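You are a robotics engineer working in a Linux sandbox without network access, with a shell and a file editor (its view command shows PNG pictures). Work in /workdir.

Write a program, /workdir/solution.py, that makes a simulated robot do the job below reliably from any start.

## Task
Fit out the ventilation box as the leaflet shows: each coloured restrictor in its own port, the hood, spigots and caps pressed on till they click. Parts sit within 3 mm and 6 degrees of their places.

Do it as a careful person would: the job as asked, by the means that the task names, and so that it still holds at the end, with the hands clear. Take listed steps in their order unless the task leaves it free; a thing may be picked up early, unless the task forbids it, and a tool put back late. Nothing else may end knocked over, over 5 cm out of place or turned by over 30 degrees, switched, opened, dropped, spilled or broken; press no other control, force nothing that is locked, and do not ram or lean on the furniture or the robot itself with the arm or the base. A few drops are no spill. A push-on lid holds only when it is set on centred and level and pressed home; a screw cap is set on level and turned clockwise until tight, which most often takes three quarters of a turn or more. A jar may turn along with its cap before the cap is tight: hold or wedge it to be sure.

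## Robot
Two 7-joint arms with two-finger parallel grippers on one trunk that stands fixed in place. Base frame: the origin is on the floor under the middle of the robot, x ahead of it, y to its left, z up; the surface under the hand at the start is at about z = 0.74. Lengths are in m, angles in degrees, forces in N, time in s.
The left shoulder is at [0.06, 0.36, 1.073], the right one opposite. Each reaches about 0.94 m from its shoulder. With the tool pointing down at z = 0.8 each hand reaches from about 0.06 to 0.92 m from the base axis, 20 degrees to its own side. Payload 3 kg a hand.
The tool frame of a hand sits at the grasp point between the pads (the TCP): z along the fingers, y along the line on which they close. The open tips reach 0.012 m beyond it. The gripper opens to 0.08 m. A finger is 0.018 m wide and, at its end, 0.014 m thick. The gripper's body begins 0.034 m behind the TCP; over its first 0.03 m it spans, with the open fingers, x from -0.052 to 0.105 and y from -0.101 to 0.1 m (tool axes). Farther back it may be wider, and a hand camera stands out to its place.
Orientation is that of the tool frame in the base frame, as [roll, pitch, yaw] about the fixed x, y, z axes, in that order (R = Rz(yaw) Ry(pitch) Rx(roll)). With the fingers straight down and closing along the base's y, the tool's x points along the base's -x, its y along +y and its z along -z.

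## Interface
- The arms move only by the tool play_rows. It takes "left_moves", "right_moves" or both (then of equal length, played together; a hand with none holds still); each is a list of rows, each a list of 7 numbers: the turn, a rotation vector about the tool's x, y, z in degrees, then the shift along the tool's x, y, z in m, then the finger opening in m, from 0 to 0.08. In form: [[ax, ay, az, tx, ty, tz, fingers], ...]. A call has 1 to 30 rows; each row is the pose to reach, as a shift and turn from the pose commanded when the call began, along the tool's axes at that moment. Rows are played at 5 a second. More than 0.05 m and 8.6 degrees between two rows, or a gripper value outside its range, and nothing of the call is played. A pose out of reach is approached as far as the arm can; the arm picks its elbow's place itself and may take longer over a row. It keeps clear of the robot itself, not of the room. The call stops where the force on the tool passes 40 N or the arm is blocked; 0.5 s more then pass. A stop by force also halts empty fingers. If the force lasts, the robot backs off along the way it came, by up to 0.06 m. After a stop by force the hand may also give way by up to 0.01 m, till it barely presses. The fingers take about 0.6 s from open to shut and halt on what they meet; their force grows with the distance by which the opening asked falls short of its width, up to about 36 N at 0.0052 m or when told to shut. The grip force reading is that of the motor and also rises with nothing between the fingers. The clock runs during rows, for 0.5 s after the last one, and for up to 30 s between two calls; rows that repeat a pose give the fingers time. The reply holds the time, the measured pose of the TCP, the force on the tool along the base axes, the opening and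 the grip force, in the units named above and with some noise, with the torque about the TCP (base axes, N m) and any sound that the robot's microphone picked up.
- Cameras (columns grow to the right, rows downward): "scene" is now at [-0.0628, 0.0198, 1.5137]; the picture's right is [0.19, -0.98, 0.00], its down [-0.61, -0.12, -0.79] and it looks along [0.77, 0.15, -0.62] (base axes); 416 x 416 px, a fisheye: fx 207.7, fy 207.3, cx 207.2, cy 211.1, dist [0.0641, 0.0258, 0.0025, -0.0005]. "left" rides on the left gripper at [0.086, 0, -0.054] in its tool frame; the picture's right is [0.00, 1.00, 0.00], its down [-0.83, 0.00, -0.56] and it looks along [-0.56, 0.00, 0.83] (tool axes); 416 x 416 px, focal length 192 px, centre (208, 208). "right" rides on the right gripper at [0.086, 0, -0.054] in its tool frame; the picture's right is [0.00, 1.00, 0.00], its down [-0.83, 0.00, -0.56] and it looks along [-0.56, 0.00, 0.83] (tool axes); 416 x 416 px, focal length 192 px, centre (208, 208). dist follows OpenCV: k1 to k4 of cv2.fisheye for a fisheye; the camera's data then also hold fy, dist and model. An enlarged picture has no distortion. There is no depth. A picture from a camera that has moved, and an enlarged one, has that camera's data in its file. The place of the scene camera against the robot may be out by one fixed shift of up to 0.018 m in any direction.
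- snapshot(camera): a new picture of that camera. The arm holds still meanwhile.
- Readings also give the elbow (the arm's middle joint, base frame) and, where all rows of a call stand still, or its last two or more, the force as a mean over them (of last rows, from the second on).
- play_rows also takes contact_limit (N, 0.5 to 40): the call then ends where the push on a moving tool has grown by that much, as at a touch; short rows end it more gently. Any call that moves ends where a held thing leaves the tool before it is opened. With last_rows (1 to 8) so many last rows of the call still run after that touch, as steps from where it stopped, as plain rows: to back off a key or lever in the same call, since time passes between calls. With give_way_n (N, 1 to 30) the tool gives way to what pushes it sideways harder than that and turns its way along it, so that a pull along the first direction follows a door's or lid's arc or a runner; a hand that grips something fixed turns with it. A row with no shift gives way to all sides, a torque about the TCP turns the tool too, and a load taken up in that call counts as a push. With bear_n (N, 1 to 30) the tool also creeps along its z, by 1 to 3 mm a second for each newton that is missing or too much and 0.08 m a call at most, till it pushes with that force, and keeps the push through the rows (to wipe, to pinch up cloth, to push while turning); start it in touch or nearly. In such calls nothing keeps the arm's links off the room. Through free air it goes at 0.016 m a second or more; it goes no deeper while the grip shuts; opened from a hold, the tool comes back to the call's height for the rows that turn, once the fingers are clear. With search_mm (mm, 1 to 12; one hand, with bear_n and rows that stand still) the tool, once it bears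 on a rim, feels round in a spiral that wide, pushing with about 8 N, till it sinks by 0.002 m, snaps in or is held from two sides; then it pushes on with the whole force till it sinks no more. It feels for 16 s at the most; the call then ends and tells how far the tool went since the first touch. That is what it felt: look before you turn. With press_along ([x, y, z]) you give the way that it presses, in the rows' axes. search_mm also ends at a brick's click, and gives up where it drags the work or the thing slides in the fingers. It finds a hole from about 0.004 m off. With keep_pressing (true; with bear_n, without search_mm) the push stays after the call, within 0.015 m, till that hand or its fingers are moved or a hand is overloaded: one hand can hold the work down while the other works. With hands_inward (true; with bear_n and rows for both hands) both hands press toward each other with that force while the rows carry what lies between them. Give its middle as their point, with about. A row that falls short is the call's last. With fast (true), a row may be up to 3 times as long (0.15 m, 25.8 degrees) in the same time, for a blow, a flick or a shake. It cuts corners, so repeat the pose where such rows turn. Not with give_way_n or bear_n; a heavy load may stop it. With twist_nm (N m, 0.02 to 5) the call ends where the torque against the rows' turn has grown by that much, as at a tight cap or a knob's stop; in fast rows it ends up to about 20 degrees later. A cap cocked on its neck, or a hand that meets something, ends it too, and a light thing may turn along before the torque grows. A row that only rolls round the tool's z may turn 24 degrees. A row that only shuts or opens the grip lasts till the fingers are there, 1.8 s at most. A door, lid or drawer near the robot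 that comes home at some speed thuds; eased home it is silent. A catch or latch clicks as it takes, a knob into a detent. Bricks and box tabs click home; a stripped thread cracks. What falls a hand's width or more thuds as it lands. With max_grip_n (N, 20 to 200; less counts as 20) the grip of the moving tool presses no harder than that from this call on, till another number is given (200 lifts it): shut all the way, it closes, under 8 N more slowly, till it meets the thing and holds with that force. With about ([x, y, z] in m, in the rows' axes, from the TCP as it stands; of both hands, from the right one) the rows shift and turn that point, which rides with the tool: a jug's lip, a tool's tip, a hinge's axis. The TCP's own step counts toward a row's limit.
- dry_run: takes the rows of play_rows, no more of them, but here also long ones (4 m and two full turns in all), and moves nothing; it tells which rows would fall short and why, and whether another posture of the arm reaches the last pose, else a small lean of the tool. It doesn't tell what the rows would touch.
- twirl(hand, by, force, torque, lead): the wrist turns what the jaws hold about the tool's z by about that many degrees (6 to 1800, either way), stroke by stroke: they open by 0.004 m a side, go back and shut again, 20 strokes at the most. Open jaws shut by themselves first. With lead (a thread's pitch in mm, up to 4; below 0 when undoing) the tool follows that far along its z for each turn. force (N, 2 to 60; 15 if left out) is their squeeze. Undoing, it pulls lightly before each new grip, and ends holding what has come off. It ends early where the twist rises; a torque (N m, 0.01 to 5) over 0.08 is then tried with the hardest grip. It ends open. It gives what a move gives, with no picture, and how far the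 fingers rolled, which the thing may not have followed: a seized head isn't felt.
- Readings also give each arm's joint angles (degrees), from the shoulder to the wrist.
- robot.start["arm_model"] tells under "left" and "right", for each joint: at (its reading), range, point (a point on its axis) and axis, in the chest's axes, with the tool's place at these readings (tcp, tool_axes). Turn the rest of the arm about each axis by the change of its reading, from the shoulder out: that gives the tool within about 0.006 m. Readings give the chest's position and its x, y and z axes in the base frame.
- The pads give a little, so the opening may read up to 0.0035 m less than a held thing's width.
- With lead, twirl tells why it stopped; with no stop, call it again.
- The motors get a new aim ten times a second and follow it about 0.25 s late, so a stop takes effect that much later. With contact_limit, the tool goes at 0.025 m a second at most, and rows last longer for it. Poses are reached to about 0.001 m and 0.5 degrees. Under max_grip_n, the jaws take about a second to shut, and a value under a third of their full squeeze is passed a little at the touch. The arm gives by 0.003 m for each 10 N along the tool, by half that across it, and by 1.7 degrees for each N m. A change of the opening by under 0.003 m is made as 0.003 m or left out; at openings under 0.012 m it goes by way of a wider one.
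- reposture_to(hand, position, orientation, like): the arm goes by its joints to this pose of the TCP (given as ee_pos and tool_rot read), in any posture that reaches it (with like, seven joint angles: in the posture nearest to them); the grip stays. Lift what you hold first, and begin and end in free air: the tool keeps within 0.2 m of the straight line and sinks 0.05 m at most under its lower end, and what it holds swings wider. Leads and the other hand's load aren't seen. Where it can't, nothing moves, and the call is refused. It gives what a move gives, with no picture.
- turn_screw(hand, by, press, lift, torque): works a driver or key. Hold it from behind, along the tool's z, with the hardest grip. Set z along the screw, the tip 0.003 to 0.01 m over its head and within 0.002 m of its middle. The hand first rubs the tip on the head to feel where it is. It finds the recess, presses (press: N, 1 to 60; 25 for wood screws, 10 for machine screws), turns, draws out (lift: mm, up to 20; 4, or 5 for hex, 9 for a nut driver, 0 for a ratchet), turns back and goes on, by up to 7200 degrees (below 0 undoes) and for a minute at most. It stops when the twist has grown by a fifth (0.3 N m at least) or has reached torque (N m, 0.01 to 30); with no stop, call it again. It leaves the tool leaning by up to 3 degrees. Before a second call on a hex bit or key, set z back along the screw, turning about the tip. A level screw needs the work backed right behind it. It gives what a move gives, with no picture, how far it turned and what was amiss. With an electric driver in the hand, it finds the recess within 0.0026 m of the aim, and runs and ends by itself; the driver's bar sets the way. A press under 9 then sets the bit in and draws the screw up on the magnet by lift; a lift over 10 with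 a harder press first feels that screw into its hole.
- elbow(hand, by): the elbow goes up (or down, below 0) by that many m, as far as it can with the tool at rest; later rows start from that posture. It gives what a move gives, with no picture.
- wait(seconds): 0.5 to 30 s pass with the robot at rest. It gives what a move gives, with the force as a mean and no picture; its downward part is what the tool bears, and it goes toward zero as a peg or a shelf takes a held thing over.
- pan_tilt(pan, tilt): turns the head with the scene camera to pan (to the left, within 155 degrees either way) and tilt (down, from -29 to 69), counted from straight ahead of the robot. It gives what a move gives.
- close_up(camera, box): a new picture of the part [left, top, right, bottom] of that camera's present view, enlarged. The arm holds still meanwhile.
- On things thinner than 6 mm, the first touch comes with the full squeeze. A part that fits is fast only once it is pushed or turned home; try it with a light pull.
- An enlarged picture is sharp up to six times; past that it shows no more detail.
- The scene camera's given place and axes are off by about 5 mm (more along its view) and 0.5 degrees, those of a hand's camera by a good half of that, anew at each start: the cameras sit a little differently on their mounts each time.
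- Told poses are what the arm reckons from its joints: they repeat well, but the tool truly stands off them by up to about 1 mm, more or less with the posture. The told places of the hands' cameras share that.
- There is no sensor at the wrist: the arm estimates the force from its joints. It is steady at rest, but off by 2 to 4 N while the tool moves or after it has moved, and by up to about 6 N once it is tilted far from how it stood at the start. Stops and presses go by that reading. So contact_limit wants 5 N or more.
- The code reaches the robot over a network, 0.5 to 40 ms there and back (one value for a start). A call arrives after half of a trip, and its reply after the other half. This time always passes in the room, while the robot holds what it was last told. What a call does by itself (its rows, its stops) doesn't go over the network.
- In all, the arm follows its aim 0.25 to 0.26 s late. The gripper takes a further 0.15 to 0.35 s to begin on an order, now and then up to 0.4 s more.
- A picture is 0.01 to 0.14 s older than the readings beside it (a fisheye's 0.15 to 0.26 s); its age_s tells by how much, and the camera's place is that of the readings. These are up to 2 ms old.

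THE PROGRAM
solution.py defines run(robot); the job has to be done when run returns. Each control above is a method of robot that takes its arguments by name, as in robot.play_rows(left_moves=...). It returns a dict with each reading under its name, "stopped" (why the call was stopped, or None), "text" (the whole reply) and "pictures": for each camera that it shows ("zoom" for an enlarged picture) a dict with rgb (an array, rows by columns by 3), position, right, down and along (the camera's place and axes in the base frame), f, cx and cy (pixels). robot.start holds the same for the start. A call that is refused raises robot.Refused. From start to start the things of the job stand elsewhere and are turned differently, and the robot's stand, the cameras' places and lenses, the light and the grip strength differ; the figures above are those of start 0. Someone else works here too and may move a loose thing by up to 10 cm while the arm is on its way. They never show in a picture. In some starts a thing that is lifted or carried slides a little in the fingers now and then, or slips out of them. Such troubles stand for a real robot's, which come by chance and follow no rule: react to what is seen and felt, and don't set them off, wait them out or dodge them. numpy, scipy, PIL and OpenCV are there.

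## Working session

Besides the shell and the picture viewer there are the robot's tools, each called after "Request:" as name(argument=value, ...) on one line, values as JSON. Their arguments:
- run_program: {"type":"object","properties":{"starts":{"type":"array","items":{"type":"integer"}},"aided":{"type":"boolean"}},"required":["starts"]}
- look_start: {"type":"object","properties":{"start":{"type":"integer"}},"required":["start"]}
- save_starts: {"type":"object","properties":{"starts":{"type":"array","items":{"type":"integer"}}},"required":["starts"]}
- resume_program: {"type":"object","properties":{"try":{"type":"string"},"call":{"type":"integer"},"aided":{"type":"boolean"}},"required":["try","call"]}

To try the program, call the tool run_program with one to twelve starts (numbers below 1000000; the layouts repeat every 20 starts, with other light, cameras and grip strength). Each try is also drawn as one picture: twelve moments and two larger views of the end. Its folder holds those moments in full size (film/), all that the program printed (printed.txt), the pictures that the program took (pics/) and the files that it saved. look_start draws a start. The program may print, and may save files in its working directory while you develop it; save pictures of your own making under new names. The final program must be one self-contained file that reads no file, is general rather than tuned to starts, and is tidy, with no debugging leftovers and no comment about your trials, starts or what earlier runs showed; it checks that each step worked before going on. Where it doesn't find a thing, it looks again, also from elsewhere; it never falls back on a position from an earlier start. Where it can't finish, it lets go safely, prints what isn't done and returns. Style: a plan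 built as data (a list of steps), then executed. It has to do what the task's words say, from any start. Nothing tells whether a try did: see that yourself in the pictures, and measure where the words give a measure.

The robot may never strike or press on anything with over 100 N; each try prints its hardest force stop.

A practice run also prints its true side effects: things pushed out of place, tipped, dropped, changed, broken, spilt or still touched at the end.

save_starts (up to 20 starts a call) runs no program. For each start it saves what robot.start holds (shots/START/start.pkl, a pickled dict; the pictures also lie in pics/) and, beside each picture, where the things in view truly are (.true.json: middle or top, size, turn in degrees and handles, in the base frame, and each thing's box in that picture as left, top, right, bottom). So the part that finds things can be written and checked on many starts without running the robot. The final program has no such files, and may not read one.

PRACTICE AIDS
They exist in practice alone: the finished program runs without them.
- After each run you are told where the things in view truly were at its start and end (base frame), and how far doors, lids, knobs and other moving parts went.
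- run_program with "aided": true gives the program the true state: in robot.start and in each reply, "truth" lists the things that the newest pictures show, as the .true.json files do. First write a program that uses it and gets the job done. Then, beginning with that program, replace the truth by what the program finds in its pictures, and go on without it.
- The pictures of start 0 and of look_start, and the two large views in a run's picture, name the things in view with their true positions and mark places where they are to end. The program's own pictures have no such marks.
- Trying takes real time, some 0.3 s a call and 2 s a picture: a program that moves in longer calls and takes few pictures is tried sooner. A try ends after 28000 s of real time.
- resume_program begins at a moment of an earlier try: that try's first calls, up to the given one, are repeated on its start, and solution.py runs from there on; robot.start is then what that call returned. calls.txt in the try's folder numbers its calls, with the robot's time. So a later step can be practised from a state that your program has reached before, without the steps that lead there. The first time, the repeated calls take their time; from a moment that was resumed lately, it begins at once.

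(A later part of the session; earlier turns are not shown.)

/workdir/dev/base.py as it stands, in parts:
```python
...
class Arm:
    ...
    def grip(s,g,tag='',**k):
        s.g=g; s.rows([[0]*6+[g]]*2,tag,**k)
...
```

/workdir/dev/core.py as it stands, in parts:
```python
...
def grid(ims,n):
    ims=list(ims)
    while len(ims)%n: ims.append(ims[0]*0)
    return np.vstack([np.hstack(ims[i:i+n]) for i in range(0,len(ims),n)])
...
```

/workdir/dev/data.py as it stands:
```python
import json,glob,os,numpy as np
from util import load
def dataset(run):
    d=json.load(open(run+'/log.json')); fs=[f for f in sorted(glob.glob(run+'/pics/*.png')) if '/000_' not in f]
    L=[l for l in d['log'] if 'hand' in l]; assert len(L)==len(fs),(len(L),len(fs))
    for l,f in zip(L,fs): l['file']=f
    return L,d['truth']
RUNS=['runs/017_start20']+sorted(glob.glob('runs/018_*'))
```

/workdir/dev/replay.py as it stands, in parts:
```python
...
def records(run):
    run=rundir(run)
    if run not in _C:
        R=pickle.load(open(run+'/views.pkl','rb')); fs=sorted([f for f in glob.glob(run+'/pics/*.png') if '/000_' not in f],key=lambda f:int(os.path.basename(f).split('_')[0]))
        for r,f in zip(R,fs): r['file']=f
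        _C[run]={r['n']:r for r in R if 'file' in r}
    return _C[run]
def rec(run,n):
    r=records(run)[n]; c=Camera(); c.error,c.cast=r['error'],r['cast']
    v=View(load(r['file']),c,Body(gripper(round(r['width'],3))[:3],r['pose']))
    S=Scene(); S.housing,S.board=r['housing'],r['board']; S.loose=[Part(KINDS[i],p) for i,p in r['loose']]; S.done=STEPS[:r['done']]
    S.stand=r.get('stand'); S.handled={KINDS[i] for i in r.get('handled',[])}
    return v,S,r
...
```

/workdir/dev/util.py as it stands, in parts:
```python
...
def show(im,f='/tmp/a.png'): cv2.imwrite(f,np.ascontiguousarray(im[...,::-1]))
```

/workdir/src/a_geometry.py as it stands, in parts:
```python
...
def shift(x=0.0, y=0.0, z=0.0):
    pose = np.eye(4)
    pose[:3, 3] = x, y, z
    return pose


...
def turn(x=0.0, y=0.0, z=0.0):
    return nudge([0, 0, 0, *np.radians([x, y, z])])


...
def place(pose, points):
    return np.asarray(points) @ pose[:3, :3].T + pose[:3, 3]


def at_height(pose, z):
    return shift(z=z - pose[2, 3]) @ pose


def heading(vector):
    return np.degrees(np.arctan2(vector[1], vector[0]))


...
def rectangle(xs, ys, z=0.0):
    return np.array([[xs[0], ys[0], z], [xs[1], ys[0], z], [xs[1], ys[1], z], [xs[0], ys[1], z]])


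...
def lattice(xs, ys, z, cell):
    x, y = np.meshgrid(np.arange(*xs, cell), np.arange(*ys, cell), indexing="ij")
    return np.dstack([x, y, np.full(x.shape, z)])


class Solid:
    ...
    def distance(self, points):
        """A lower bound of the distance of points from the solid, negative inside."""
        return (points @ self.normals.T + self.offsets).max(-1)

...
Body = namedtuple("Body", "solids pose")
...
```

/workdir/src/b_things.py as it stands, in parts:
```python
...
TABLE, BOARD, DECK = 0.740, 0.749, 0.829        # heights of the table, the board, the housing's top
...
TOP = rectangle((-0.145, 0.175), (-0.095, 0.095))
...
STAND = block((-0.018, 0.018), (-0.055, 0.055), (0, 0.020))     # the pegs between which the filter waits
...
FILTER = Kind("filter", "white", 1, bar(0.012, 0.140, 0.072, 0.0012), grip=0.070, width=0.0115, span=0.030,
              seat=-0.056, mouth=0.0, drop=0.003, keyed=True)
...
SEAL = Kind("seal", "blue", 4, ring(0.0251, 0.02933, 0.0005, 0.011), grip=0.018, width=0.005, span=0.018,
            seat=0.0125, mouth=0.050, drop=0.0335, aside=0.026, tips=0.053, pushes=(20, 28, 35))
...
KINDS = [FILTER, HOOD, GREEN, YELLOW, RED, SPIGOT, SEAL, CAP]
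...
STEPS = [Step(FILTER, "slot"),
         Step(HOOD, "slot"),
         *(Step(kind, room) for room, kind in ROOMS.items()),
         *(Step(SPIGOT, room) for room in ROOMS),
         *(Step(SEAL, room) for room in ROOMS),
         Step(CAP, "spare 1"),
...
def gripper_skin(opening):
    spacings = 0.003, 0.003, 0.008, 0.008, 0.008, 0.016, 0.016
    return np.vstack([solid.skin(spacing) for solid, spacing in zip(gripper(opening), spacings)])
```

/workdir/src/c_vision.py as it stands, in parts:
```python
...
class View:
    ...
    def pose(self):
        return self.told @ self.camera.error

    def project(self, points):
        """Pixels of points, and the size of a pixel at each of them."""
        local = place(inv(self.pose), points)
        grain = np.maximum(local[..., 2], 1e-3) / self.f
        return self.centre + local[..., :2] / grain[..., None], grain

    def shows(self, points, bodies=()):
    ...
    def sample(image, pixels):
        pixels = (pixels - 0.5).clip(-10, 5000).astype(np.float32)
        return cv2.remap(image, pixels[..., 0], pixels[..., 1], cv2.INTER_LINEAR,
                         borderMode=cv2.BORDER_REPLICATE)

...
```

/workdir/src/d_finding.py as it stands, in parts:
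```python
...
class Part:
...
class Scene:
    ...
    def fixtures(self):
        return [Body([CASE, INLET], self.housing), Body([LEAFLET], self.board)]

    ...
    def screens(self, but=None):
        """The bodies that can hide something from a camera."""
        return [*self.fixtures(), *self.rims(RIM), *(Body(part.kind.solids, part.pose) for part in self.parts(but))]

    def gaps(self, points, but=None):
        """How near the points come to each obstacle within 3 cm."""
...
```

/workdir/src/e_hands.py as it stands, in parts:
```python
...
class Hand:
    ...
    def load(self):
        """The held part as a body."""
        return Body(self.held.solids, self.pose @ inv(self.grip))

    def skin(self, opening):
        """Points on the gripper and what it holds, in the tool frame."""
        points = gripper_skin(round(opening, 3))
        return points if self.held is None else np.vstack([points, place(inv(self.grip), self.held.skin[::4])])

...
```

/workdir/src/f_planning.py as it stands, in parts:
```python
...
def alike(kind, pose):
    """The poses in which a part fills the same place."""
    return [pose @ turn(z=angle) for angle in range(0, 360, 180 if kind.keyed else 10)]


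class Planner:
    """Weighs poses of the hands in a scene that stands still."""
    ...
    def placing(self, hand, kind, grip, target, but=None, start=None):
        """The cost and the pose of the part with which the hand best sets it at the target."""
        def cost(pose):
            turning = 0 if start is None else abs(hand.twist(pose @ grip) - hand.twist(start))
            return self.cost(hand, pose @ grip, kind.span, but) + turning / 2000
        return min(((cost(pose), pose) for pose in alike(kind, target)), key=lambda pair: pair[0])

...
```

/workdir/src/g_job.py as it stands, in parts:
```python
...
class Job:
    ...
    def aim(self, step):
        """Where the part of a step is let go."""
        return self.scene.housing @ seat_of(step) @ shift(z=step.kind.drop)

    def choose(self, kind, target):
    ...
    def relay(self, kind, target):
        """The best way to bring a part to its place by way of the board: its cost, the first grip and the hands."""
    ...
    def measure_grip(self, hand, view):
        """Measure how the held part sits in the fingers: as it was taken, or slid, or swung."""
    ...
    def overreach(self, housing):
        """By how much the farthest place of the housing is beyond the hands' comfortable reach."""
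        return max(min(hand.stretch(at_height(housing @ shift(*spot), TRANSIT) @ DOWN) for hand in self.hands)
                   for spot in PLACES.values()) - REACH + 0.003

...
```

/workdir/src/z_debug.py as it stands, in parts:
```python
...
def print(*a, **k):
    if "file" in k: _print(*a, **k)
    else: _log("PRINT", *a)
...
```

```bash
cd /workdir && ls shots | sort -n | tr '\n' ' '; cat dev/core.py | head -70
```

```text
0 1 2 3 4 5 6 7 8 9 10 11 12 13 14 15 16 17 18 19 import glob,json,sys,os,time
sys.path.insert(0,'/workdir/dev')
for _f in sorted(glob.glob('/workdir/src/[a-y]_*.py')): exec(compile(open(_f).read(),_f,'exec'))
from util import load, show
from data import dataset, RUNS
np.set_printoptions(precision=2,suppress=True,linewidth=170)
def tool_pose(l):
    T=shift(*l['pos']); T[:3,:3]=Rotation.from_euler('xyz',l['rot'],degrees=True).as_matrix(); return T
def views_of(run):
    L,T=dataset(run); cams={h:Camera() for h in('left','right')}
    for l in L: l['view']=View(load(l['file']),cams[l['hand']],Body(gripper(0.08)[:3],tool_pose(l)))
    for h in cams: cams[h].balance([l['view'] for l in L if l['hand']==h and l['tag']=='over'])
    return L,T,cams
def kind_of(t):
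    n=t['name']
    for k in KINDS:
        if (k.name.split()[0] in n) if 'restr' in k.name else n.endswith(k.name): return k
def true_housing(T):
    t=[t for t in T if 'housing' in t['name']][0]; return shift(*t['centre'][:2],DECK)@turn(z=t['yaw'])
def true_pose(t):
    return shift(*t['centre'])@turn(z=t['yaw'])@shift(z=-t['size'][2]/2)
def overlay(view,edges_of,pose,bodies=(),k=2,box=None):
    im=cv2.resize(view.rgb,None,fx=k,fy=k,interpolation=cv2.INTER_CUBIC).clip(0,255).astype('u1')
    e=edges_of(pose,view); e=pick_edges(e,view.shows(place(pose,e.points),bodies))
    if len(e.points)>5:
        out,clear=match(e,view,.001,0)
        for p,o,c,g in zip(e.pixels,out,clear,e.grain):
            x,y=(p*k).astype(int); im[y:y+1+(k>2),x:x+1+(k>2)]=(0,255,0) if c>.15 and abs(o)*g<.0005+.35*g else (255,0,255)
    return im
def grid(ims,n):
    ims=list(ims)
    while len(ims)%n: ims.append(ims[0]*0)
    return np.vstack([np.hstack(ims[i:i+n]) for i in range(0,len(ims),n)])
def calibrated(run):
    import pickle
    L,T,cams=views_of(run); f=run+'/cal.pkl'
    if os.path.exists(f): H,e=pickle.load(open(f,'rb'))
    else:
        H=[calibrate(cams[h],[l['view'] for l in L if l['tag']=='cal' and l['hand']==h],true_housing(T)) for h in cams]; print([(x-true_housing(T))[:2,3]*1000 for x in H]); H=H[0]; e={h:c.error for h,c in cams.items()}; pickle.dump((H,e),open(f,'wb'))
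    for h in cams: cams[h].error=e[h]
    return L,T,cams,H
```

```bash
cd /workdir && cat > /tmp/t47.py <<'E'
import sys; sys.path.insert(0,'/workdir/dev')
from replay import *
# latest run of each layout with all parts found
runs={}
for d in sorted(glob.glob('/workdir/runs/*_start*')):
    if os.path.exists(d+'/views.pkl'):
        try: s=int(d.split('_start')[1].split('_')[0])
        except: continue
        runs.setdefault(s%20,[]).append(d)
L={}
for k in sorted(runs):
    for d in runs[k][::-1]:
        try: R=pickle.load(open(d+'/views.pkl','rb'))
        except: continue
        r=[r for r in R if r['done']==0 and len(r['loose'])==16]
        if r: L[k]=r[0]; break
print(sorted(L))
pickle.dump({k:{a:r.get(a) for a in('housing','board','loose','stand')} for k,r in L.items()},open('/tmp/layouts.pkl','wb'))
np.set_printoptions(precision=3)
from collections import defaultdict
D=defaultdict(list)
for k,r in L.items():
    B,H=r['board'],r['housing']; hb=inv(B)@H
    print(k,'board',B[:2,3],'%.1f'%heading(B[:,0]),'housing',hb[:2,3],'%.1f'%heading(hb[:,0]),'filter',[( (inv(H)@p)[:2,3],round(heading((inv(H)@p)[:,0]))) for i,p in r['loose'] if i==0],'hood',[((inv(B)@p)[:2,3],round(heading((inv(B)@p)[:,0]))) for i,p in r['loose'] if i==1])
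    for i,p in r['loose']:
        kd=KINDS[i]; c=p[:3,3]+(0,0,.005); lo=place(inv(H),c); 
        d=np.hypot(max(abs(lo[0])-.175,0),max(abs(lo[1])-.095,0)); b=place(inv(B),c)
        o=min(norm(q[:2,3]-p[:2,3]) for j,q in r['loose'] if q is not p)
        D[kd.name.split()[-1]].append((d,b[0],b[1],o))
for k,v in D.items():
    v=np.array(v); print(k,len(v),'dH',np.sort(v[:,0])[:8],'x',v[:,1].min().round(3),v[:,1].max().round(3),'x(y<0)',np.sort(v[v[:,2]<0,1])[-4:],'y',v[:,2].min().round(3),v[:,2].max().round(3),'nn',np.sort(v[:,3])[:5])
im=np.full((4*230,5*330,3),255,'u1')
for n,(k,r) in enumerate(L.items()):
    B=r['board']; o=np.array([(n%5)*330+165,(n//5)*230+115])
    def P(T,pts): q=place(inv(B)@T,pts); return np.int32(o+np.c_[-q[:,1],-q[:,0]]*340)
    cv2.polylines(im,[P(B,rectangle((-.265,.265),(-.428,.428)))],True,(150,100,50)); cv2.polylines(im,[P(B,rectangle((.064,.22),(-.428,.008)))],True,(0,0,0))
    cv2.fillPoly(im,[P(r['housing'],TOP)],(150,150,150)); cv2.putText(im,str(k),tuple(o+(-140,-70)),0,.6,(0,0,0))
    for i,p in r['loose']:
        col=[(200,200,255),(255,128,0),(0,180,0),(220,200,0),(255,0,0),(0,0,0),(0,0,255),(255,150,255)][i]
        cv2.fillConvexPoly(im,cv2.convexHull(P(p,KINDS[i].hull.corners)),col)
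show(im)
E
python /tmp/t47.py
```

```text
[0, 1, 2, 3, 4, 5, 6, 7, 8, 9, 10, 11, 12, 13, 14, 15, 16, 17, 18, 19]
0 board [0.77  0.108] -1.0 housing [-0.059  0.011] -90.0 filter [(array([-0.25 , -0.005]), 180)] hood [(array([-0.043,  0.393]), 60)]
1 board [ 0.69  -0.052] 1.6 housing [-0.057  0.011] -90.1 filter [(array([-0.25 , -0.007]), -180)] hood [(array([-0.023,  0.314]), 76)]
2 board [0.67  0.168] 0.0 housing [-0.058  0.014] -89.7 filter [(array([-0.25 , -0.005]), -180)] hood [(array([-0.069,  0.359]), 77)]
3 board [0.721 0.117] 1.2 housing [0.064 0.127] -176.6 filter [(array([ 0.121, -0.143]), -94)] hood [(array([-0.16 ,  0.335]), 119)]
4 board [ 0.634 -0.051] -2.4 housing [-0.058  0.01 ] -90.1 filter [(array([-0.249, -0.005]), -180)] hood [(array([-0.238,  0.36 ]), 23)]
5 board [0.779 0.067] -1.1 housing [-0.057  0.012] -89.9 filter [(array([-0.249, -0.006]), -180)] hood [(array([-0.079,  0.327]), 75)]
6 board [0.69  0.062] -1.6 housing [-0.059  0.011] -90.2 filter [(array([-0.25 , -0.005]), -180)] hood [(array([-0.107,  0.372]), 149)]
7 board [0.554 0.118] 0.0 housing [-0.057  0.012] -89.7 filter [(array([-0.251, -0.006]), 180)] hood [(array([-0.213,  0.295]), 26)]
8 board [0.574 0.076] 0.9 housing [-0.058  0.012] -90.0 filter [(array([-0.25 , -0.005]), 180)] hood [(array([0.019, 0.359]), 138)]
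9 board [0.714 0.139] -1.4 housing [-0.057  0.011] -89.6 filter [(array([-0.253, -0.003]), -180)] hood [(array([-0.044,  0.366]), 20)]
10 board [0.733 0.061] -1.3 housing [-0.058  0.01 ] -89.9 filter [(array([-0.25 , -0.004]), 180)] hood [(array([-0.231,  0.344]), 5)]
11 board [0.638 0.097] -3.3 housing [0.012 0.114] -1.9 filter [(array([-0.081,  0.146]), 92)] hood [(array([-0.008,  0.417]), 75)]
12 board [0.546 0.03 ] 2.3 housing [-0.059  0.011] -90.3 filter [(array([-0.248, -0.006]), -180)] hood [(array([-0.149,  0.429]), 152)]
13 board [0.66  0.065] -0.7 housing [-0.058  0.012] -89.8 filter [(array([-0.249, -0.006]), 180)] hood [(array([-0.07 ,  0.432]), 137)]
14 board [ 0.738 -0.033] 1.8 housing [-0.059  0.01 ] -89.8 filter [(array([-0.25 , -0.006]), -180)] hood [(array([-0.111,  0.309]), 86)]
15 board [0.648 0.124] -2.0 housing [0.06  0.131] 4.4 filter [(array([-0.113,  0.139]), 86)] hood [(array([0.01 , 0.319]), 75)]
16 board [0.643 0.14 ] -1.8 housing [-0.059  0.009] -89.8 filter [(array([-0.251, -0.005]), -180)] hood [(array([-0.024,  0.396]), 24)]
17 board [0.673 0.026] -2.0 housing [-0.058  0.01 ] -90.2 filter [(array([-0.248, -0.006]), -180)] hood [(array([-0.101,  0.408]), 8)]
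18 board [0.644 0.081] -2.1 housing [-0.057  0.011] -89.9 filter [(array([-0.25 , -0.006]), 180)] hood [(array([-0.041,  0.411]), 13)]
19 board [0.691 0.005] 1.3 housing [-0.057  0.011] -89.7 filter [(array([-0.249, -0.005]), 180)] hood [(array([-0.117,  0.422]), 4)]
filter 20 dH [0.044 0.048 0.051 0.073 0.073 0.074 0.074 0.074] x -0.066 -0.063 x(y<0) [] y 0.258 0.264 nn [0.067 0.067 0.067 0.093 0.094]
hood 20 dH [0.096 0.124 0.124 0.128 0.132 0.14  0.169 0.173] x -0.238 0.019 x(y<0) [] y 0.295 0.432 nn [0.067 0.067 0.067 0.092 0.092]
restrictor 80 dH [0.032 0.036 0.038 0.04  0.047 0.047 0.048 0.048] x -0.264 0.052 x(y<0) [-0.014 -0.011  0.004  0.013] y -0.227 0.409 nn [0.055 0.055 0.058 0.058 0.058]
spigot 80 dH [0.042 0.047 0.05  0.051 0.054 0.055 0.056 0.056] x -0.254 0.012 x(y<0) [-0.019 -0.013  0.004  0.012] y -0.446 -0.136 nn [0.002 0.002 0.073 0.073 0.078]
seal 80 dH [0.048 0.056 0.066 0.066 0.078 0.087 0.097 0.097] x -0.23 0.015 x(y<0) [0.006 0.011 0.014 0.015] y -0.447 -0.033 nn [0.074 0.074 0.075 0.078 0.078]
cap 40 dH [0.047 0.072 0.073 0.076 0.076 0.091 0.093 0.099] x -0.256 0.046 x(y<0) [] y 0.195 0.431 nn [0.075 0.075 0.084 0.084 0.087]
```

View /tmp/a.png

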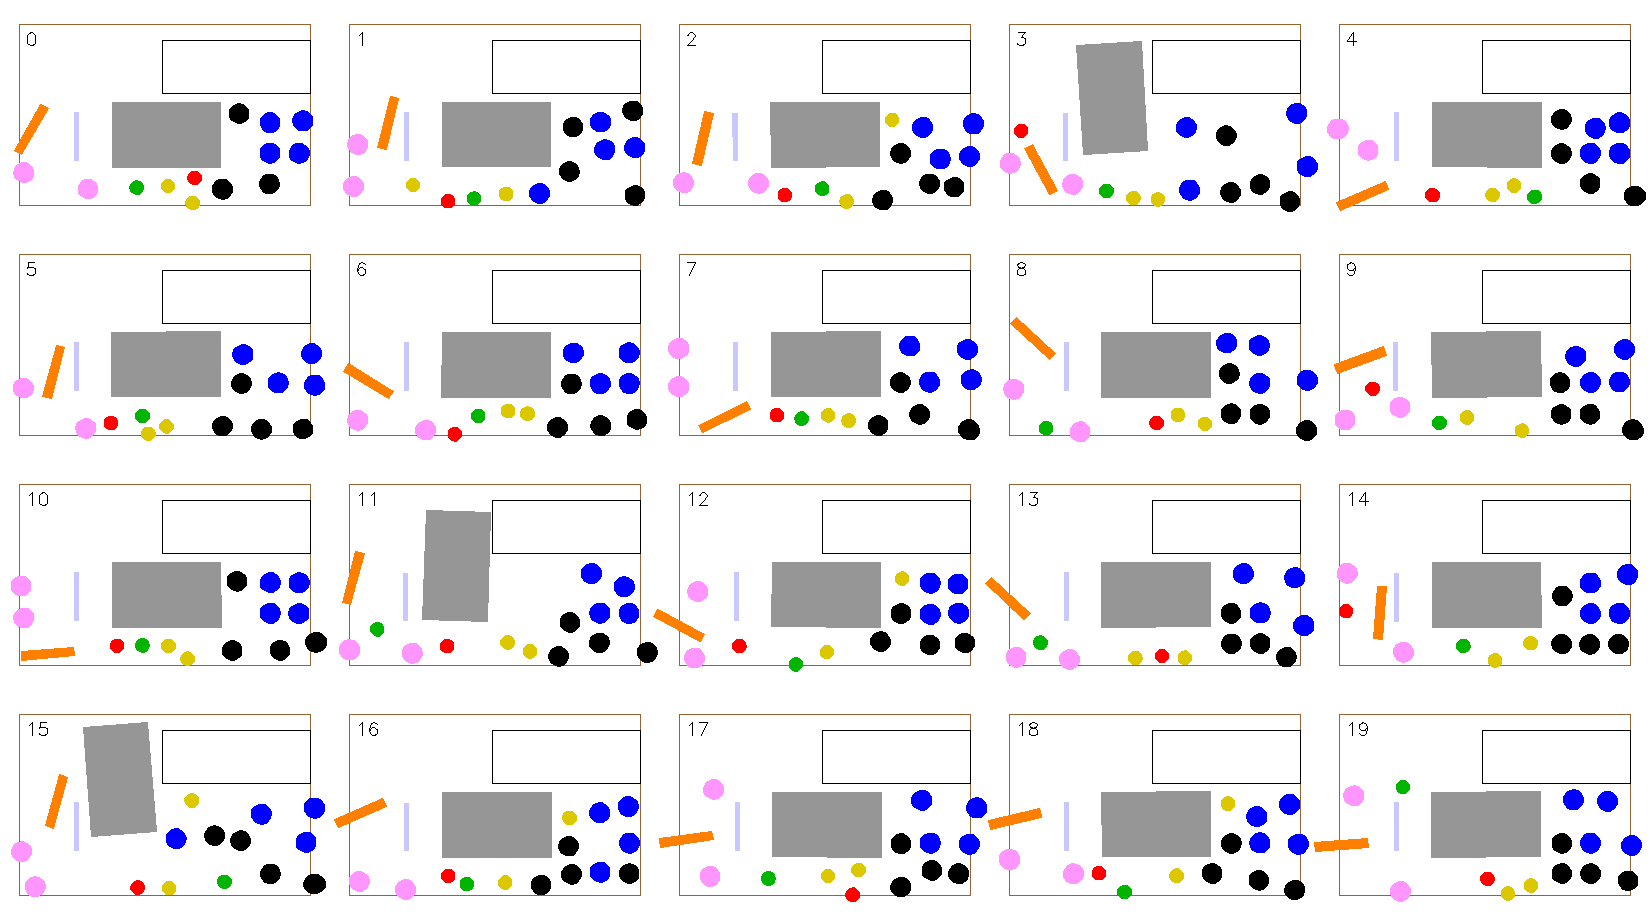

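```bash
cd /workdir && nproc && free -g | head -2 && cat > dev/mc.py <<'E'
import os; os.environ['OMP_NUM_THREADS']=os.environ['OPENBLAS_NUM_THREADS']='1'
import sys; sys.path.insert(0,'/workdir/dev')
from replay import *
cv2.setNumThreads(1)
class Rb: start=pickle.load(open('/workdir/shots/7/start.pkl','rb'))
LAY=pickle.load(open('/tmp/layouts.pkl','rb'))
NOM=[(6,-.03,-.3),(6,-.03,-.39),(6,-.11,-.3),(6,-.11,-.39),(5,-.11,-.22),(5,-.2,-.22),(5,-.2,-.3),(5,-.2,-.39),(3,-.19,-.1),(3,-.19,-.025),(2,-.2,.05),(4,-.2,.13),(7,-.2,.25),(7,-.2,.38),(1,-.06,.36)]
def layout(seed):
    g=np.random.default_rng(seed); r=LAY[seed%20]; J=Job(Rb); S=J.scene
    B0=r['board']; S.board=B=LAY[int(g.integers(20))]['board'] if seed%20 not in(3,11,15) else B0
    M=B@inv(B0); S.housing=M@r['housing']; fp=[M@p for i,p in r['loose'] if i==0][0]; S.stand=fp; S.loose=[Part(FILTER,fp)]
    parts=[Part(KINDS[i],B@shift(x,y)) for i,x,y in NOM]; S.loose+=parts
    for k in g.permutation(len(parts)):
        p=parts[k]; i,x,y=NOM[k]
        for t in range(40):
            a=g.uniform(0,2*np.pi); d=.21*np.sqrt(g.uniform()) if p.kind.barred else .15*np.sqrt(g.uniform()); xx,yy=x+d*np.cos(a),y+d*np.sin(a)
            if not(-.262<xx<(.015 if yy<.05 else .055) and abs(yy)<.44): continue
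            T=B@shift(xx,yy)@turn(z=g.uniform(0,360))
            if T[0,3]<.29: continue
            pts=place(T,p.kind.hull.skin(.006)); pts[:,2]=BOARD+.012
            if min(s.distance(place(inv(b.pose),pts)).min() for b in [*S.fixtures(),*(Body([q.kind.hull],at_height(q.pose,BOARD+.005)) for q in S.loose if q is not p)] for s in b.solids)>.013 or t==99:
                p.pose=T; break
    return J
def sim(seed):
    J=layout(seed); S=J.scene; out=[]; t0=time.time()
    for _ in range(8):
        if J.overreach(S.housing)<0: break
        S.housing=shift(-.005,0)@S.housing
    for step in STEPS:
        tgt=J.aim(step); c=J.choose(step.kind,tgt); cost,part,how=c.cost,c.part,'d'; g=c.grip
        if c.cost>2:
            cr,first,hands=J.relay(step.kind,tgt)
            if cr<cost: cost,part,how,g=cr,first.part,'r',first.grip
        if cost==np.inf:
            part=[p for p in S.loose if p.kind is step.kind][0]; how='X'
            keep=S.loose; S.loose=[part]; free=J.choose(step.kind,None).cost; S.loose=keep
            how+='%.1f/%.1f'%(J.choose(step.kind,None).cost,free)
        if cost>3.2: out.append((step.kind.name[:8],step.place,how,round(float(cost),1),tuple(np.round(place(inv(S.board),part.pose[:3,3])[:2],2).tolist()),round(float(part.pose[0,3]),2)))
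        S.loose.remove(part); S.done.append(step)
    return seed,round(time.time()-t0),out
if __name__=='__main__':
    from multiprocessing import Pool
    seeds=range(*map(int,sys.argv[1].split(':'))) if ':' in sys.argv[1] else list(map(int,sys.argv[1].split(',')))
    with Pool(os.cpu_count()) as P:
        for s,t,o in P.imap(sim,seeds):
            if o: print(s,t,*o,flush=True)
E
time timeout 560 python dev/mc.py 0:16
```

```text
2
               total        used        free      shared  buff/cache   available
Mem:               3           0           3           0           0           3
3 23 ('cap', 'spare 2', 'd', 3.3, (-0.18, 0.15), 0.54)
5 15 ('green re', 'lounge', 'd', 3.5, (-0.19, -0.14), 0.47)
real	2m11.143s
user	4m17.246s
sys	0m0.206s
```

```bash
cd /workdir && (nohup python dev/mc.py 16:176 > /tmp/mc1.txt 2>&1 &) ; grep -n -B12 -A6 "cannot be set in" runs/027_start153/log.txt | cut -c1-220 | head -60;  grep -n -B12 -A6 "cannot be set in" runs/027_start156/log.txt | cut -c1-220 | head -60
```

```text
187- 494.2   #359 grip 1.00 [-0.  -0.2 -0.1  0.1 -0.1  0.1] w 0.0048 vs truth [-0.9 -1.3 -1.2]
188- 497.2   #362 feel from [ 0.1 -0.3] to [-0.3  0.1 -0.1] F [-2.  2.  1.]
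189- 499.8   #365 sits 0.87/0.15 [ 0.7 -0.6  0.2 -0.2 -0.1  1.1] True vs truth [-0.9 -1.1 -1.2] 
190- 499.8 STEP #365 seal study
191- 499.8  #365 take right cost 1.1 lean 0 [ 506. -369.  747.] 
192- 507.6   #370 measure 0.98/0.27 [1.1 0.5 1. ] slant 16 vs truth [-1.  -0.3 -1.2]
193- 512.0   #373 measure 0.98/0.64 [1.  0.3 0.6] slant 16 vs truth [-1.  -0.5 -1.6]
194- 519.0   #377 feel from [-0.2 -3.6] to [ 0.2 -0.2 -0.9] F [-1.4  2.   0.1]
195- 520.3   closed 0.0053
196- 521.6   w 0.0053 twist 10 q [ -7  16   7 146  40  23 -74]
197- 526.7   #382 grip 0.97 [ 0.4  0.5 -0.1  0.2 -0.3  0.1] w 0.0053 vs truth [-0.5 -1.1 -0.6]
198- 526.7   #382 track 0.84/1.41 [-0.1  0.4  0.1 -0.  -0.  -0. ] z -0.1
199: 526.7 PRINT seal at study: the seal cannot be set in as it is held
200- 535.3   #385 feel from [-0.  0.] to [-0.3  0.   0.8] F [-1.7  2.6  1.4]
201- 537.1   #386 feel from [-0.3  0. ] to [0.6 0.1 3.1] F [-1.7  1.8  1.2]
202- 539.8 STEP #388 seal study
203- 539.8  #388 take left cost 1.0 lean 0 [445.   7. 749.] 
204- 551.8   #393 measure 0.99/0.27 [-0.3 -1.8 -0.4] slant 0 vs truth [-0.8 -0.4 -0.2]
205- 556.1   #396 feel from [-0.1 -0.6] to [-0.3 -0.5  0.4] F [-1.  -0.1  2.1]
145- 374.1   #280 track 0.87/0.59 [-0.2 -0.2 -0.2  0.1  0.1  0. ] z -0.2
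146- 374.1   #281 grip 0.82 [-0.4  0.1  0.1 -0.1  0.  -0. ] w 0.0477 vs truth [-2.2  2.7 -1.3]
147- 377.8   #284 feel from [0.4 0. ] to [-0.1  0.   3.2] F [ 0.9  2.2 -0.9]
148- 380.9   #287 press True [0 2 7]-0.4 [-1  1 13]-1.4 [-0  5 -2]-1.4
149- 383.5 STEP #289 seal lounge
150- 383.5  #289 take right cost 1.1 lean 0 [ 610. -168.  749.] 
151- 390.3   #293 measure 0.95/0.28 [-0.6 -0.8  0.1] slant 0 vs truth [-0.9  1.3 -0.1]
152- 394.7   #296 feel from [-0.8  0. ] to [ 0.4  0.4 -0.9] F [ 0.6  0.9 -1.9]
153- 396.0   closed 0.0044
154- 397.3   w 0.0044 twist -38 q [  8  29  11 125 -12  26 -75]
155- 401.4   #301 grip 0.96,0.91 [-2.  -0.3 -0.4  0.3 -0.2 -0.4] w 0.0044 vs truth [-1.7  1.   0.1]
156- 401.4   #301 track 0.85/1.61 [0.5 0.2 0.1 0.1 0.1 0. ] z -0.1
157: 401.4 PRINT seal at lounge: the seal cannot be set in as it is held
158- 408.7   #304 feel from [-0.  1.] to [-0.2  0.3 -0. ] F [ 1.6  2.2 -1.7]
159- 410.4   #305 feel from [-0.2  0.3] to [0.7 0.2 3.8] F [ 1.7  2.4 -1.4]
160- 413.0 STEP #307 seal lounge
161- 413.0  #307 take right cost 1.1 lean 0 [ 625. -252.  749.] 
162- 419.5   #311 measure 0.90/0.28 [-1.   0.  -0.1] slant 0 vs truth [-0.9  2.  -0.3]
163- 423.6   #314 feel from [-0.1 -0. ] to [ 0.1 -0.3  0.7] F [-0.5  1.9 -1.2]
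```

```bash
cd /workdir && cat src/z_debug.py | head -120; cat dev/summ.py
```

```text
# ---- debug tail
import json, time as _time, traceback, pickle
_LOG = open("log.txt", "w"); _V = []; _S = {"clock": 0, "truth": [], "n": 0, "sup": []}
np.set_printoptions(precision=1, suppress=True, linewidth=200)
def _log(*a): print("%6.1f" % _S["clock"], *a, file=_LOG, flush=True)
def _d(a, b):
    s = step_of(inv(a) @ b); return np.r_[s[:3] * 1000, np.degrees(s[3:])]
def _wrap(cls, name):
    def deco(f):
        old = getattr(cls, name); setattr(cls, name, lambda *a, **k: f(old, *a, **k))
    return deco
_print = print
def print(*a, **k):
    if "file" in k: _print(*a, **k)
    else: _log("PRINT", *a)
class _Robot:
    def __init__(s, r): s.r = r; s.start = r.start; s.Refused = r.Refused
    def __getattr__(s, n):
        def call(**k):
            _S["n"] += 1
            r = getattr(s.r, n)(**k); _S["clock"] = r.get("clock", _S["clock"])
            if r.get("truth"): _S["truth"] = r["truth"]
            if r.get("heard") not in (None, "snap") or (r.get("stopped") and "as was asked" not in r["stopped"]): _log("   #%d" % _S["n"], "heard", r.get("heard"), "stopped", str(r.get("stopped"))[11:60])
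            for h in ("left", "right"):
                if h + "_joint angles" in r: _S[h] = r[h + "_joint angles"]
            return r
        return call
_fit = fit
def fit(*a, **k):
    f = _fit(*a, **k); _S["fit"] = f; _S["sup"].append(f.support); return f
@_wrap(Hand, "look")
def _(old, h, points=None):
    v = old(h, points); j = _S["job"]; sc = j.scene
    _V.append(dict(n=_S["n"], hand=h.side, pose=h.pose, width=h.width, error=h.camera.error, cast=h.camera.cast, held=h.held and KINDS.index(h.held), grip=h.grip,
                   housing=sc.housing, board=sc.board, loose=[(KINDS.index(p.kind), p.pose) for p in sc.loose], done=len(sc.done), stand=sc.stand, handled=[KINDS.index(k) for k in sc.handled], truth=_S["truth"], by=traceback.extract_stack()[-3].name))
    pickle.dump(_V, open("views.pkl", "wb")); return v
def _near(kind, pose):
    c = place(pose, (0, 0, kind.size[2] / 2)); t = [np.array(t["centre"]) for t in _S["truth"] if kind.name.split()[0] in t["name"] and ("hood" in t["name"]) == (kind is HOOD)]
    return (c - min(t, key=lambda p: norm(p - c))) * 1000 if t else ""
@_wrap(Scene, "measure")
def _(old, sc, kind, pose, view, but=None, slide=0.008):
    f = old(sc, kind, pose, view, but, slide)
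    if but is not None: _log("  #%d measure %.2f/%.2f" % (_S["n"], f.support, f.length), (f.pose - pose)[:3, 3] * 1000, "slant %.0f" % slant(f.pose), "vs truth", _near(kind, f.pose))
    return f
@_wrap(Scene, "discover")
def _(old, sc, views):
    n = len(sc.loose); old(sc, views); _log("  #%d discover" % _S["n"], [p.kind.name[:3] for p in sc.loose[n:]], "missing", [k.name[:3] for k in KINDS if sc.missing(k)])
@_wrap(Scene, "track")
def _(old, sc, view, name, play=0.005):
    a = sc.housing @ shift(*PLACES[name]); s = old(sc, view, name, play); f = _S["fit"]
    _log("  #%d track %.2f/%.2f" % (_S["n"], f.support, f.length), _d(a, f.pose @ shift(*PLACES[name])), "z %.1f" % ((sc.housing[2, 3] - DECK) * 1000)); return s
@_wrap(Job, "measure_grip")
def _(old, j, h, view):
    a = h.grip; _S["sup"] = []
    old(j, h, view)
    _log("  #%d grip %s" % (_S["n"], ",".join("%.2f" % s for s in _S["sup"][:2] + ([max(_S["sup"][2:])] if _S["sup"][2:] else []))), _d(inv(h.grip) @ a, np.eye(4)) * -1, "w %.4f" % h.width, "vs truth", _near(h.held, h.load().pose))
@_wrap(Job, "take")
def _(old, j, c, target):
    _log(" #%d take" % _S["n"], c.hand.side, "cost %.1f lean %.0f" % (c.cost, slant(c.grip)), np.round(c.part.pose[:3, 3] * 1000), "relay" if target is None else ""); old(j, c, target)
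    _log("  w %.4f twist %.0f" % (c.hand.width, c.hand.twist(c.hand.pose)), "q", np.round(_S[c.hand.side]).astype(int))
@_wrap(Job, "sits")
def _(old, j, h, step):
    good = old(j, h, step); f = _S["fit"]; seat = j.scene.housing @ seat_of(step)
    t = [t for t in _S["truth"] if step.kind.name.split()[0] in t["name"] and norm(t["centre"][:2] - seat[:2, 3]) < .02]
    _log("  #%d sits %.2f/%.2f" % (_S["n"], f.support, f.length), _d(seat, f.pose), good > .75, "vs truth", _near(step.kind, f.pose), "yaw %.0f" % wrap(t[0]["yaw"] - heading(seat[:, 0]), 180) if t and step.kind.keyed else ""); return good
@_wrap(Hand, "set_fingers")
def _(old, h, w):
    old(h, w)
    if w == 0 and h.width > .001: _S["w"] = h.width; _log("  closed %.4f" % h.width)
_along = along_bar
def along_bar(kind, pose, view):
    p = _along(kind, pose, view)
    if traceback.extract_stack()[-2].name == "straighten_bar": _log("  #%d bar %.0f" % (_S["n"], wrap(heading((inv(pose) @ p)[:, 0]), 180)))
    return p
@_wrap(Job, "bring_nearer")
def _(old, j):
    a = j.scene.housing; o = j.overreach(a); old(j); _log("nearer %.1f -> %.1f" % (o * 1000, j.overreach(j.scene.housing) * 1000), _d(a, j.scene.housing))
@_wrap(Job, "line_up")
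def _(old, j, h, step):
    _S["goal"] = old(j, h, step); return _S["goal"]
@_wrap(Job, "calibrate")
def _(old, j, h):
    v = old(j, h); _log("cal", h.side, len(v), _d(np.eye(4), h.camera.error), j.scene.housing[:2, 3] * 1000); return v
@_wrap(Job, "carry_out")
def _(old, j, step):
    _log("STEP #%d" % _S["n"], step.kind.name, step.place); return old(j, step)
@_wrap(Hand, "feel")
def _(old, h, goal, limit=6):
    a = (h.pose - goal)[:2, 3] * 1000; r = old(h, goal, limit); _log("  #%d feel from" % _S["n"], a, "to", (h.pose - goal)[:3, 3] * 1000, "F", h.force); return r
@_wrap(Hand, "press")
def _(old, h, *a, **k):
    p = h.pose; play = h.play; t = []
    def rec(*a, **k): play(*a, **k); t.append("%s%s" % (h.force.round(), ((h.pose - p)[2, 3] * 1000).round(1)))
    h.play = rec
    try: r = old(h, *a, **k)
    finally: del h.play
    _log("  #%d press" % _S["n"], h.snapped, " ".join(t).replace(". ", " ").replace(".]", "]")); return r
@_wrap(Job, "push_home")
def _(old, j, h, step, force):
    r = old(j, h, step, force); _log("  #%d pushed %.1f lean %.0f" % (_S["n"], r * 1000, slant(h.pose))); return r
@_wrap(Hand, "raise_elbow")
def _(old, h):
    a = np.round(_S[h.side]).astype(int); old(h); _log("  #%d elbow" % _S["n"], h.side, a, np.round(_S[h.side]).astype(int))
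@_wrap(Job, "__init__")
def _(old, j, robot): _S["job"] = j; old(j, robot)
_run = run
def run(robot):
    t = _time.process_time()
    try: _run(_Robot(robot))
    except Exception: _log(traceback.format_exc()); _print("CRASH", traceback.format_exc()[-300:])
    _log("END cpu %.0f" % (_time.process_time() - t), "done", len(_S["job"].scene.done)); _print("done", len(_S["job"].scene.done))
import sys,glob,re
for d in sorted(glob.glob('/workdir/runs/'+sys.argv[1]+'*'),key=lambda d:int(d.split('start')[1])):
    L=open(d+'/log.txt').read().split('\n'); out=[]; step=''; feels=0; last=None; rep=0
    def add(s):
        global last,rep
        key=re.sub(r'#\d+','',s)
        if key==last: rep+=1; out[-1]=out[-1].split(' x')[0]+' x%d'%(rep+1)
        else: out.append(s); last=key; rep=0
    n='#0'; yaws=[]
    for l in L:
        m=re.search(r'#\d+',l); n=m.group(0) if m else n
        if 'STEP' in l:
            if feels>2+('cap' in step or 'hood' in step): add('%s feels %d'%(step,feels))
            step=l.split(' ',maxsplit=0)[0].split(n)[1].strip().replace(' restrictor','')+n; feels=0
        elif 'feel' in l: feels+=1
        elif 'PRINT' in l and 'fitted' not in l: add(n+' '+l.split('PRINT')[1].strip().replace(' restrictor','')[:75])
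        elif 'heard' in l: add(n+' '+l.split('heard')[1].strip()[:60])
        elif 'nearer' in l and not re.search(r'(\S+) -> \1',l): add(l[7:50])
        elif ' sits ' in l:
            if 'False' in l: add(n+' sits '+l.split('sits')[1][:10]+' F')
            m=re.search(r'yaw (\S+)',l)
            if m and abs(int(m.group(1)))>3: add(n+' yaw '+m.group(1))
        elif ' bar ' in l:
            if abs(int(l.split()[-1]))>3: add(l[8:].strip())
        elif ' grip ' in l:
            s=[float(x) for x in l.split('grip ')[1].split()[0].split(',')]
            if len(s)>1 and (max(s)<.6 or s[1]>s[0]+.12 or s[-1]>max(s[:2])+.15): add(n+' grip '+l.split('grip ')[1].split(' w ')[0].replace('  ',' '))
        elif ' track ' in l and float(l.split('track ')[1][:4])<.5: add(n+' track '+l.split('track ')[1][:9])
        elif ' pushed ' in l and 'seal' in step: add(l[8:].strip())
        elif ' elbow ' in l: add(n+' elbow'+('' if abs(int(l.split('[')[2].split()[2]))<25 else ' BAD'))
        elif 'Error' in l: add(l)
        elif 'END' in l:
            if feels>3: add('%s feels %d'%(step,feels))
            add(l.strip())
    print('==',d.split('/')[-1],'; '.join(out)[:int(sys.argv[2]) if len(sys.argv)>2 else 900], '' if len('; '.join(out))<900 else '|| '+out[-1])
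```

```bash
cd /workdir && cat > /tmp/t48.py <<'E'
import sys; sys.path.insert(0,'/workdir/dev')
from replay import *
class Rb: start=pickle.load(open('/workdir/shots/7/start.pkl','rb'))
for run,n in (('027_start153',382),('027_start156',301)):
    v,S,r=rec(run,n); J=Job(Rb); J.scene=S; h=J.hands[r['hand']=='right']; h.pose=r['pose']; h.held=KINDS[r['held']]; h.grip=r['grip']; step=STEPS[r['done']]
    print(run,h.grip[:3,3]*1000); J.measure_grip(h,v); print(h.grip[:3,3]*1000)
    for up in (0,.001,.002):
        P=Planner(S); t=shift(z=up)@J.aim(step)
        print(up,P.placing(h,SEAL,h.grip,t)[0],max(1000*S.gaps(place(p@h.grip,gripper_skin(SEAL.span))).min() for p in alike(SEAL,t)))
E
python /tmp/t48.py; cat /tmp/mc1.txt
```

```text
027_start153 [-16.51  19.52  17.15]
[-15.87  19.44  17.  ]
0 inf 0.7808251545127626
0.001 0.7205085004110422 1.7808251545127636
0.002 0.5783931059693851 2.7808251545127645
027_start156 [-25.06  -4.12  17.2 ]
[-24.99  -6.1   16.83]
0 inf 0.7484734248890818
0.001 0.8417847572367326 1.7484734248890828
0.002 0.6990190720199222 2.7484734248890836
```

```bash
cd /workdir && sleep 420; cat /tmp/mc1.txt
```

```text
32 14 ('yellow r', 'bed 2', 'd', 3.8, (-0.0, -0.2), 0.66)
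36 21 ('yellow r', 'bed 2', 'd', 4.2, (-0.22, 0.12), 0.33)
56 12 ('red rest', 'study', 'd', 5.4, (-0.18, 0.18), 0.37)
```

```bash
cd /workdir && sleep 570; cat /tmp/mc1.txt; pgrep -f mc.py
```

```text
32 14 ('yellow r', 'bed 2', 'd', 3.8, (-0.0, -0.2), 0.66)
36 21 ('yellow r', 'bed 2', 'd', 4.2, (-0.22, 0.12), 0.33)
56 12 ('red rest', 'study', 'd', 5.4, (-0.18, 0.18), 0.37)
89 19 ('yellow r', 'bed 2', 'Xinf/2.2', inf, (-0.02, -0.2), 0.64)
103 22 ('yellow r', 'bed 2', 'Xinf/inf', inf, (-0.14, 0.09), 0.58)
132 16 ('yellow r', 'bed 2', 'd', 3.4, (-0.15, -0.21), 0.52)
135 17 ('yellow r', 'bed 2', 'd', 3.5, (-0.01, -0.0), 0.64)
137 12 ('yellow r', 'bed 2', 'd', 3.8, (-0.13, -0.2), 0.58)
142 14 ('spigot', 'study', 'd', 3.4, (0.01, -0.21), 0.78)
143 17 ('hood', 'slot', 'Xinf/inf', inf, (0.01, 0.32), 0.72)
147 14 ('hood', 'slot', 'Xinf/inf', inf, (-0.07, 0.32), 0.61)
6681
6712
6713
```

```bash
cd /workdir && cat /tmp/mc1.txt | tail -n +12; cat > /tmp/t49.py <<'E'
import sys; sys.path.insert(0,'/workdir/dev')
from replay import *
ims=[]
for run in ('027_start153','027_start156','027_start159','027_start147'):
    R=records(run); best=None
    for n,r in R.items():
        if r['done']<1 or r['stand'] is None or r['held'] is not None: continue
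        v,S,_=rec(run,n); pts=place(S.stand,STAND.corners)
        if v.shows(pts,S.screens()).all():
            g=v.project(pts)[1].mean()
            if best is None or g<best[0]: best=(g,n,v,S)
    if best is None: continue
    g,n,v,S=best; print(run,n,g)
    for z in (0,0.02):
        pts=place(S.stand,lattice((-.04,.04),(-.08,.08),z,.0004)); im=v.sample(v.rgb,v.project(pts)[0]).astype('u1').copy()
        for k in range(0,400,25): im[:6,k]=255
        for k in range(0,200,25): im[k,:6]=255
        ims.append(im)
show(grid(ims,2))
E
python /tmp/t49.py
```

```text
027_start156 143 0.0016314521747625389
027_start159 185 0.0016449940582228804
```

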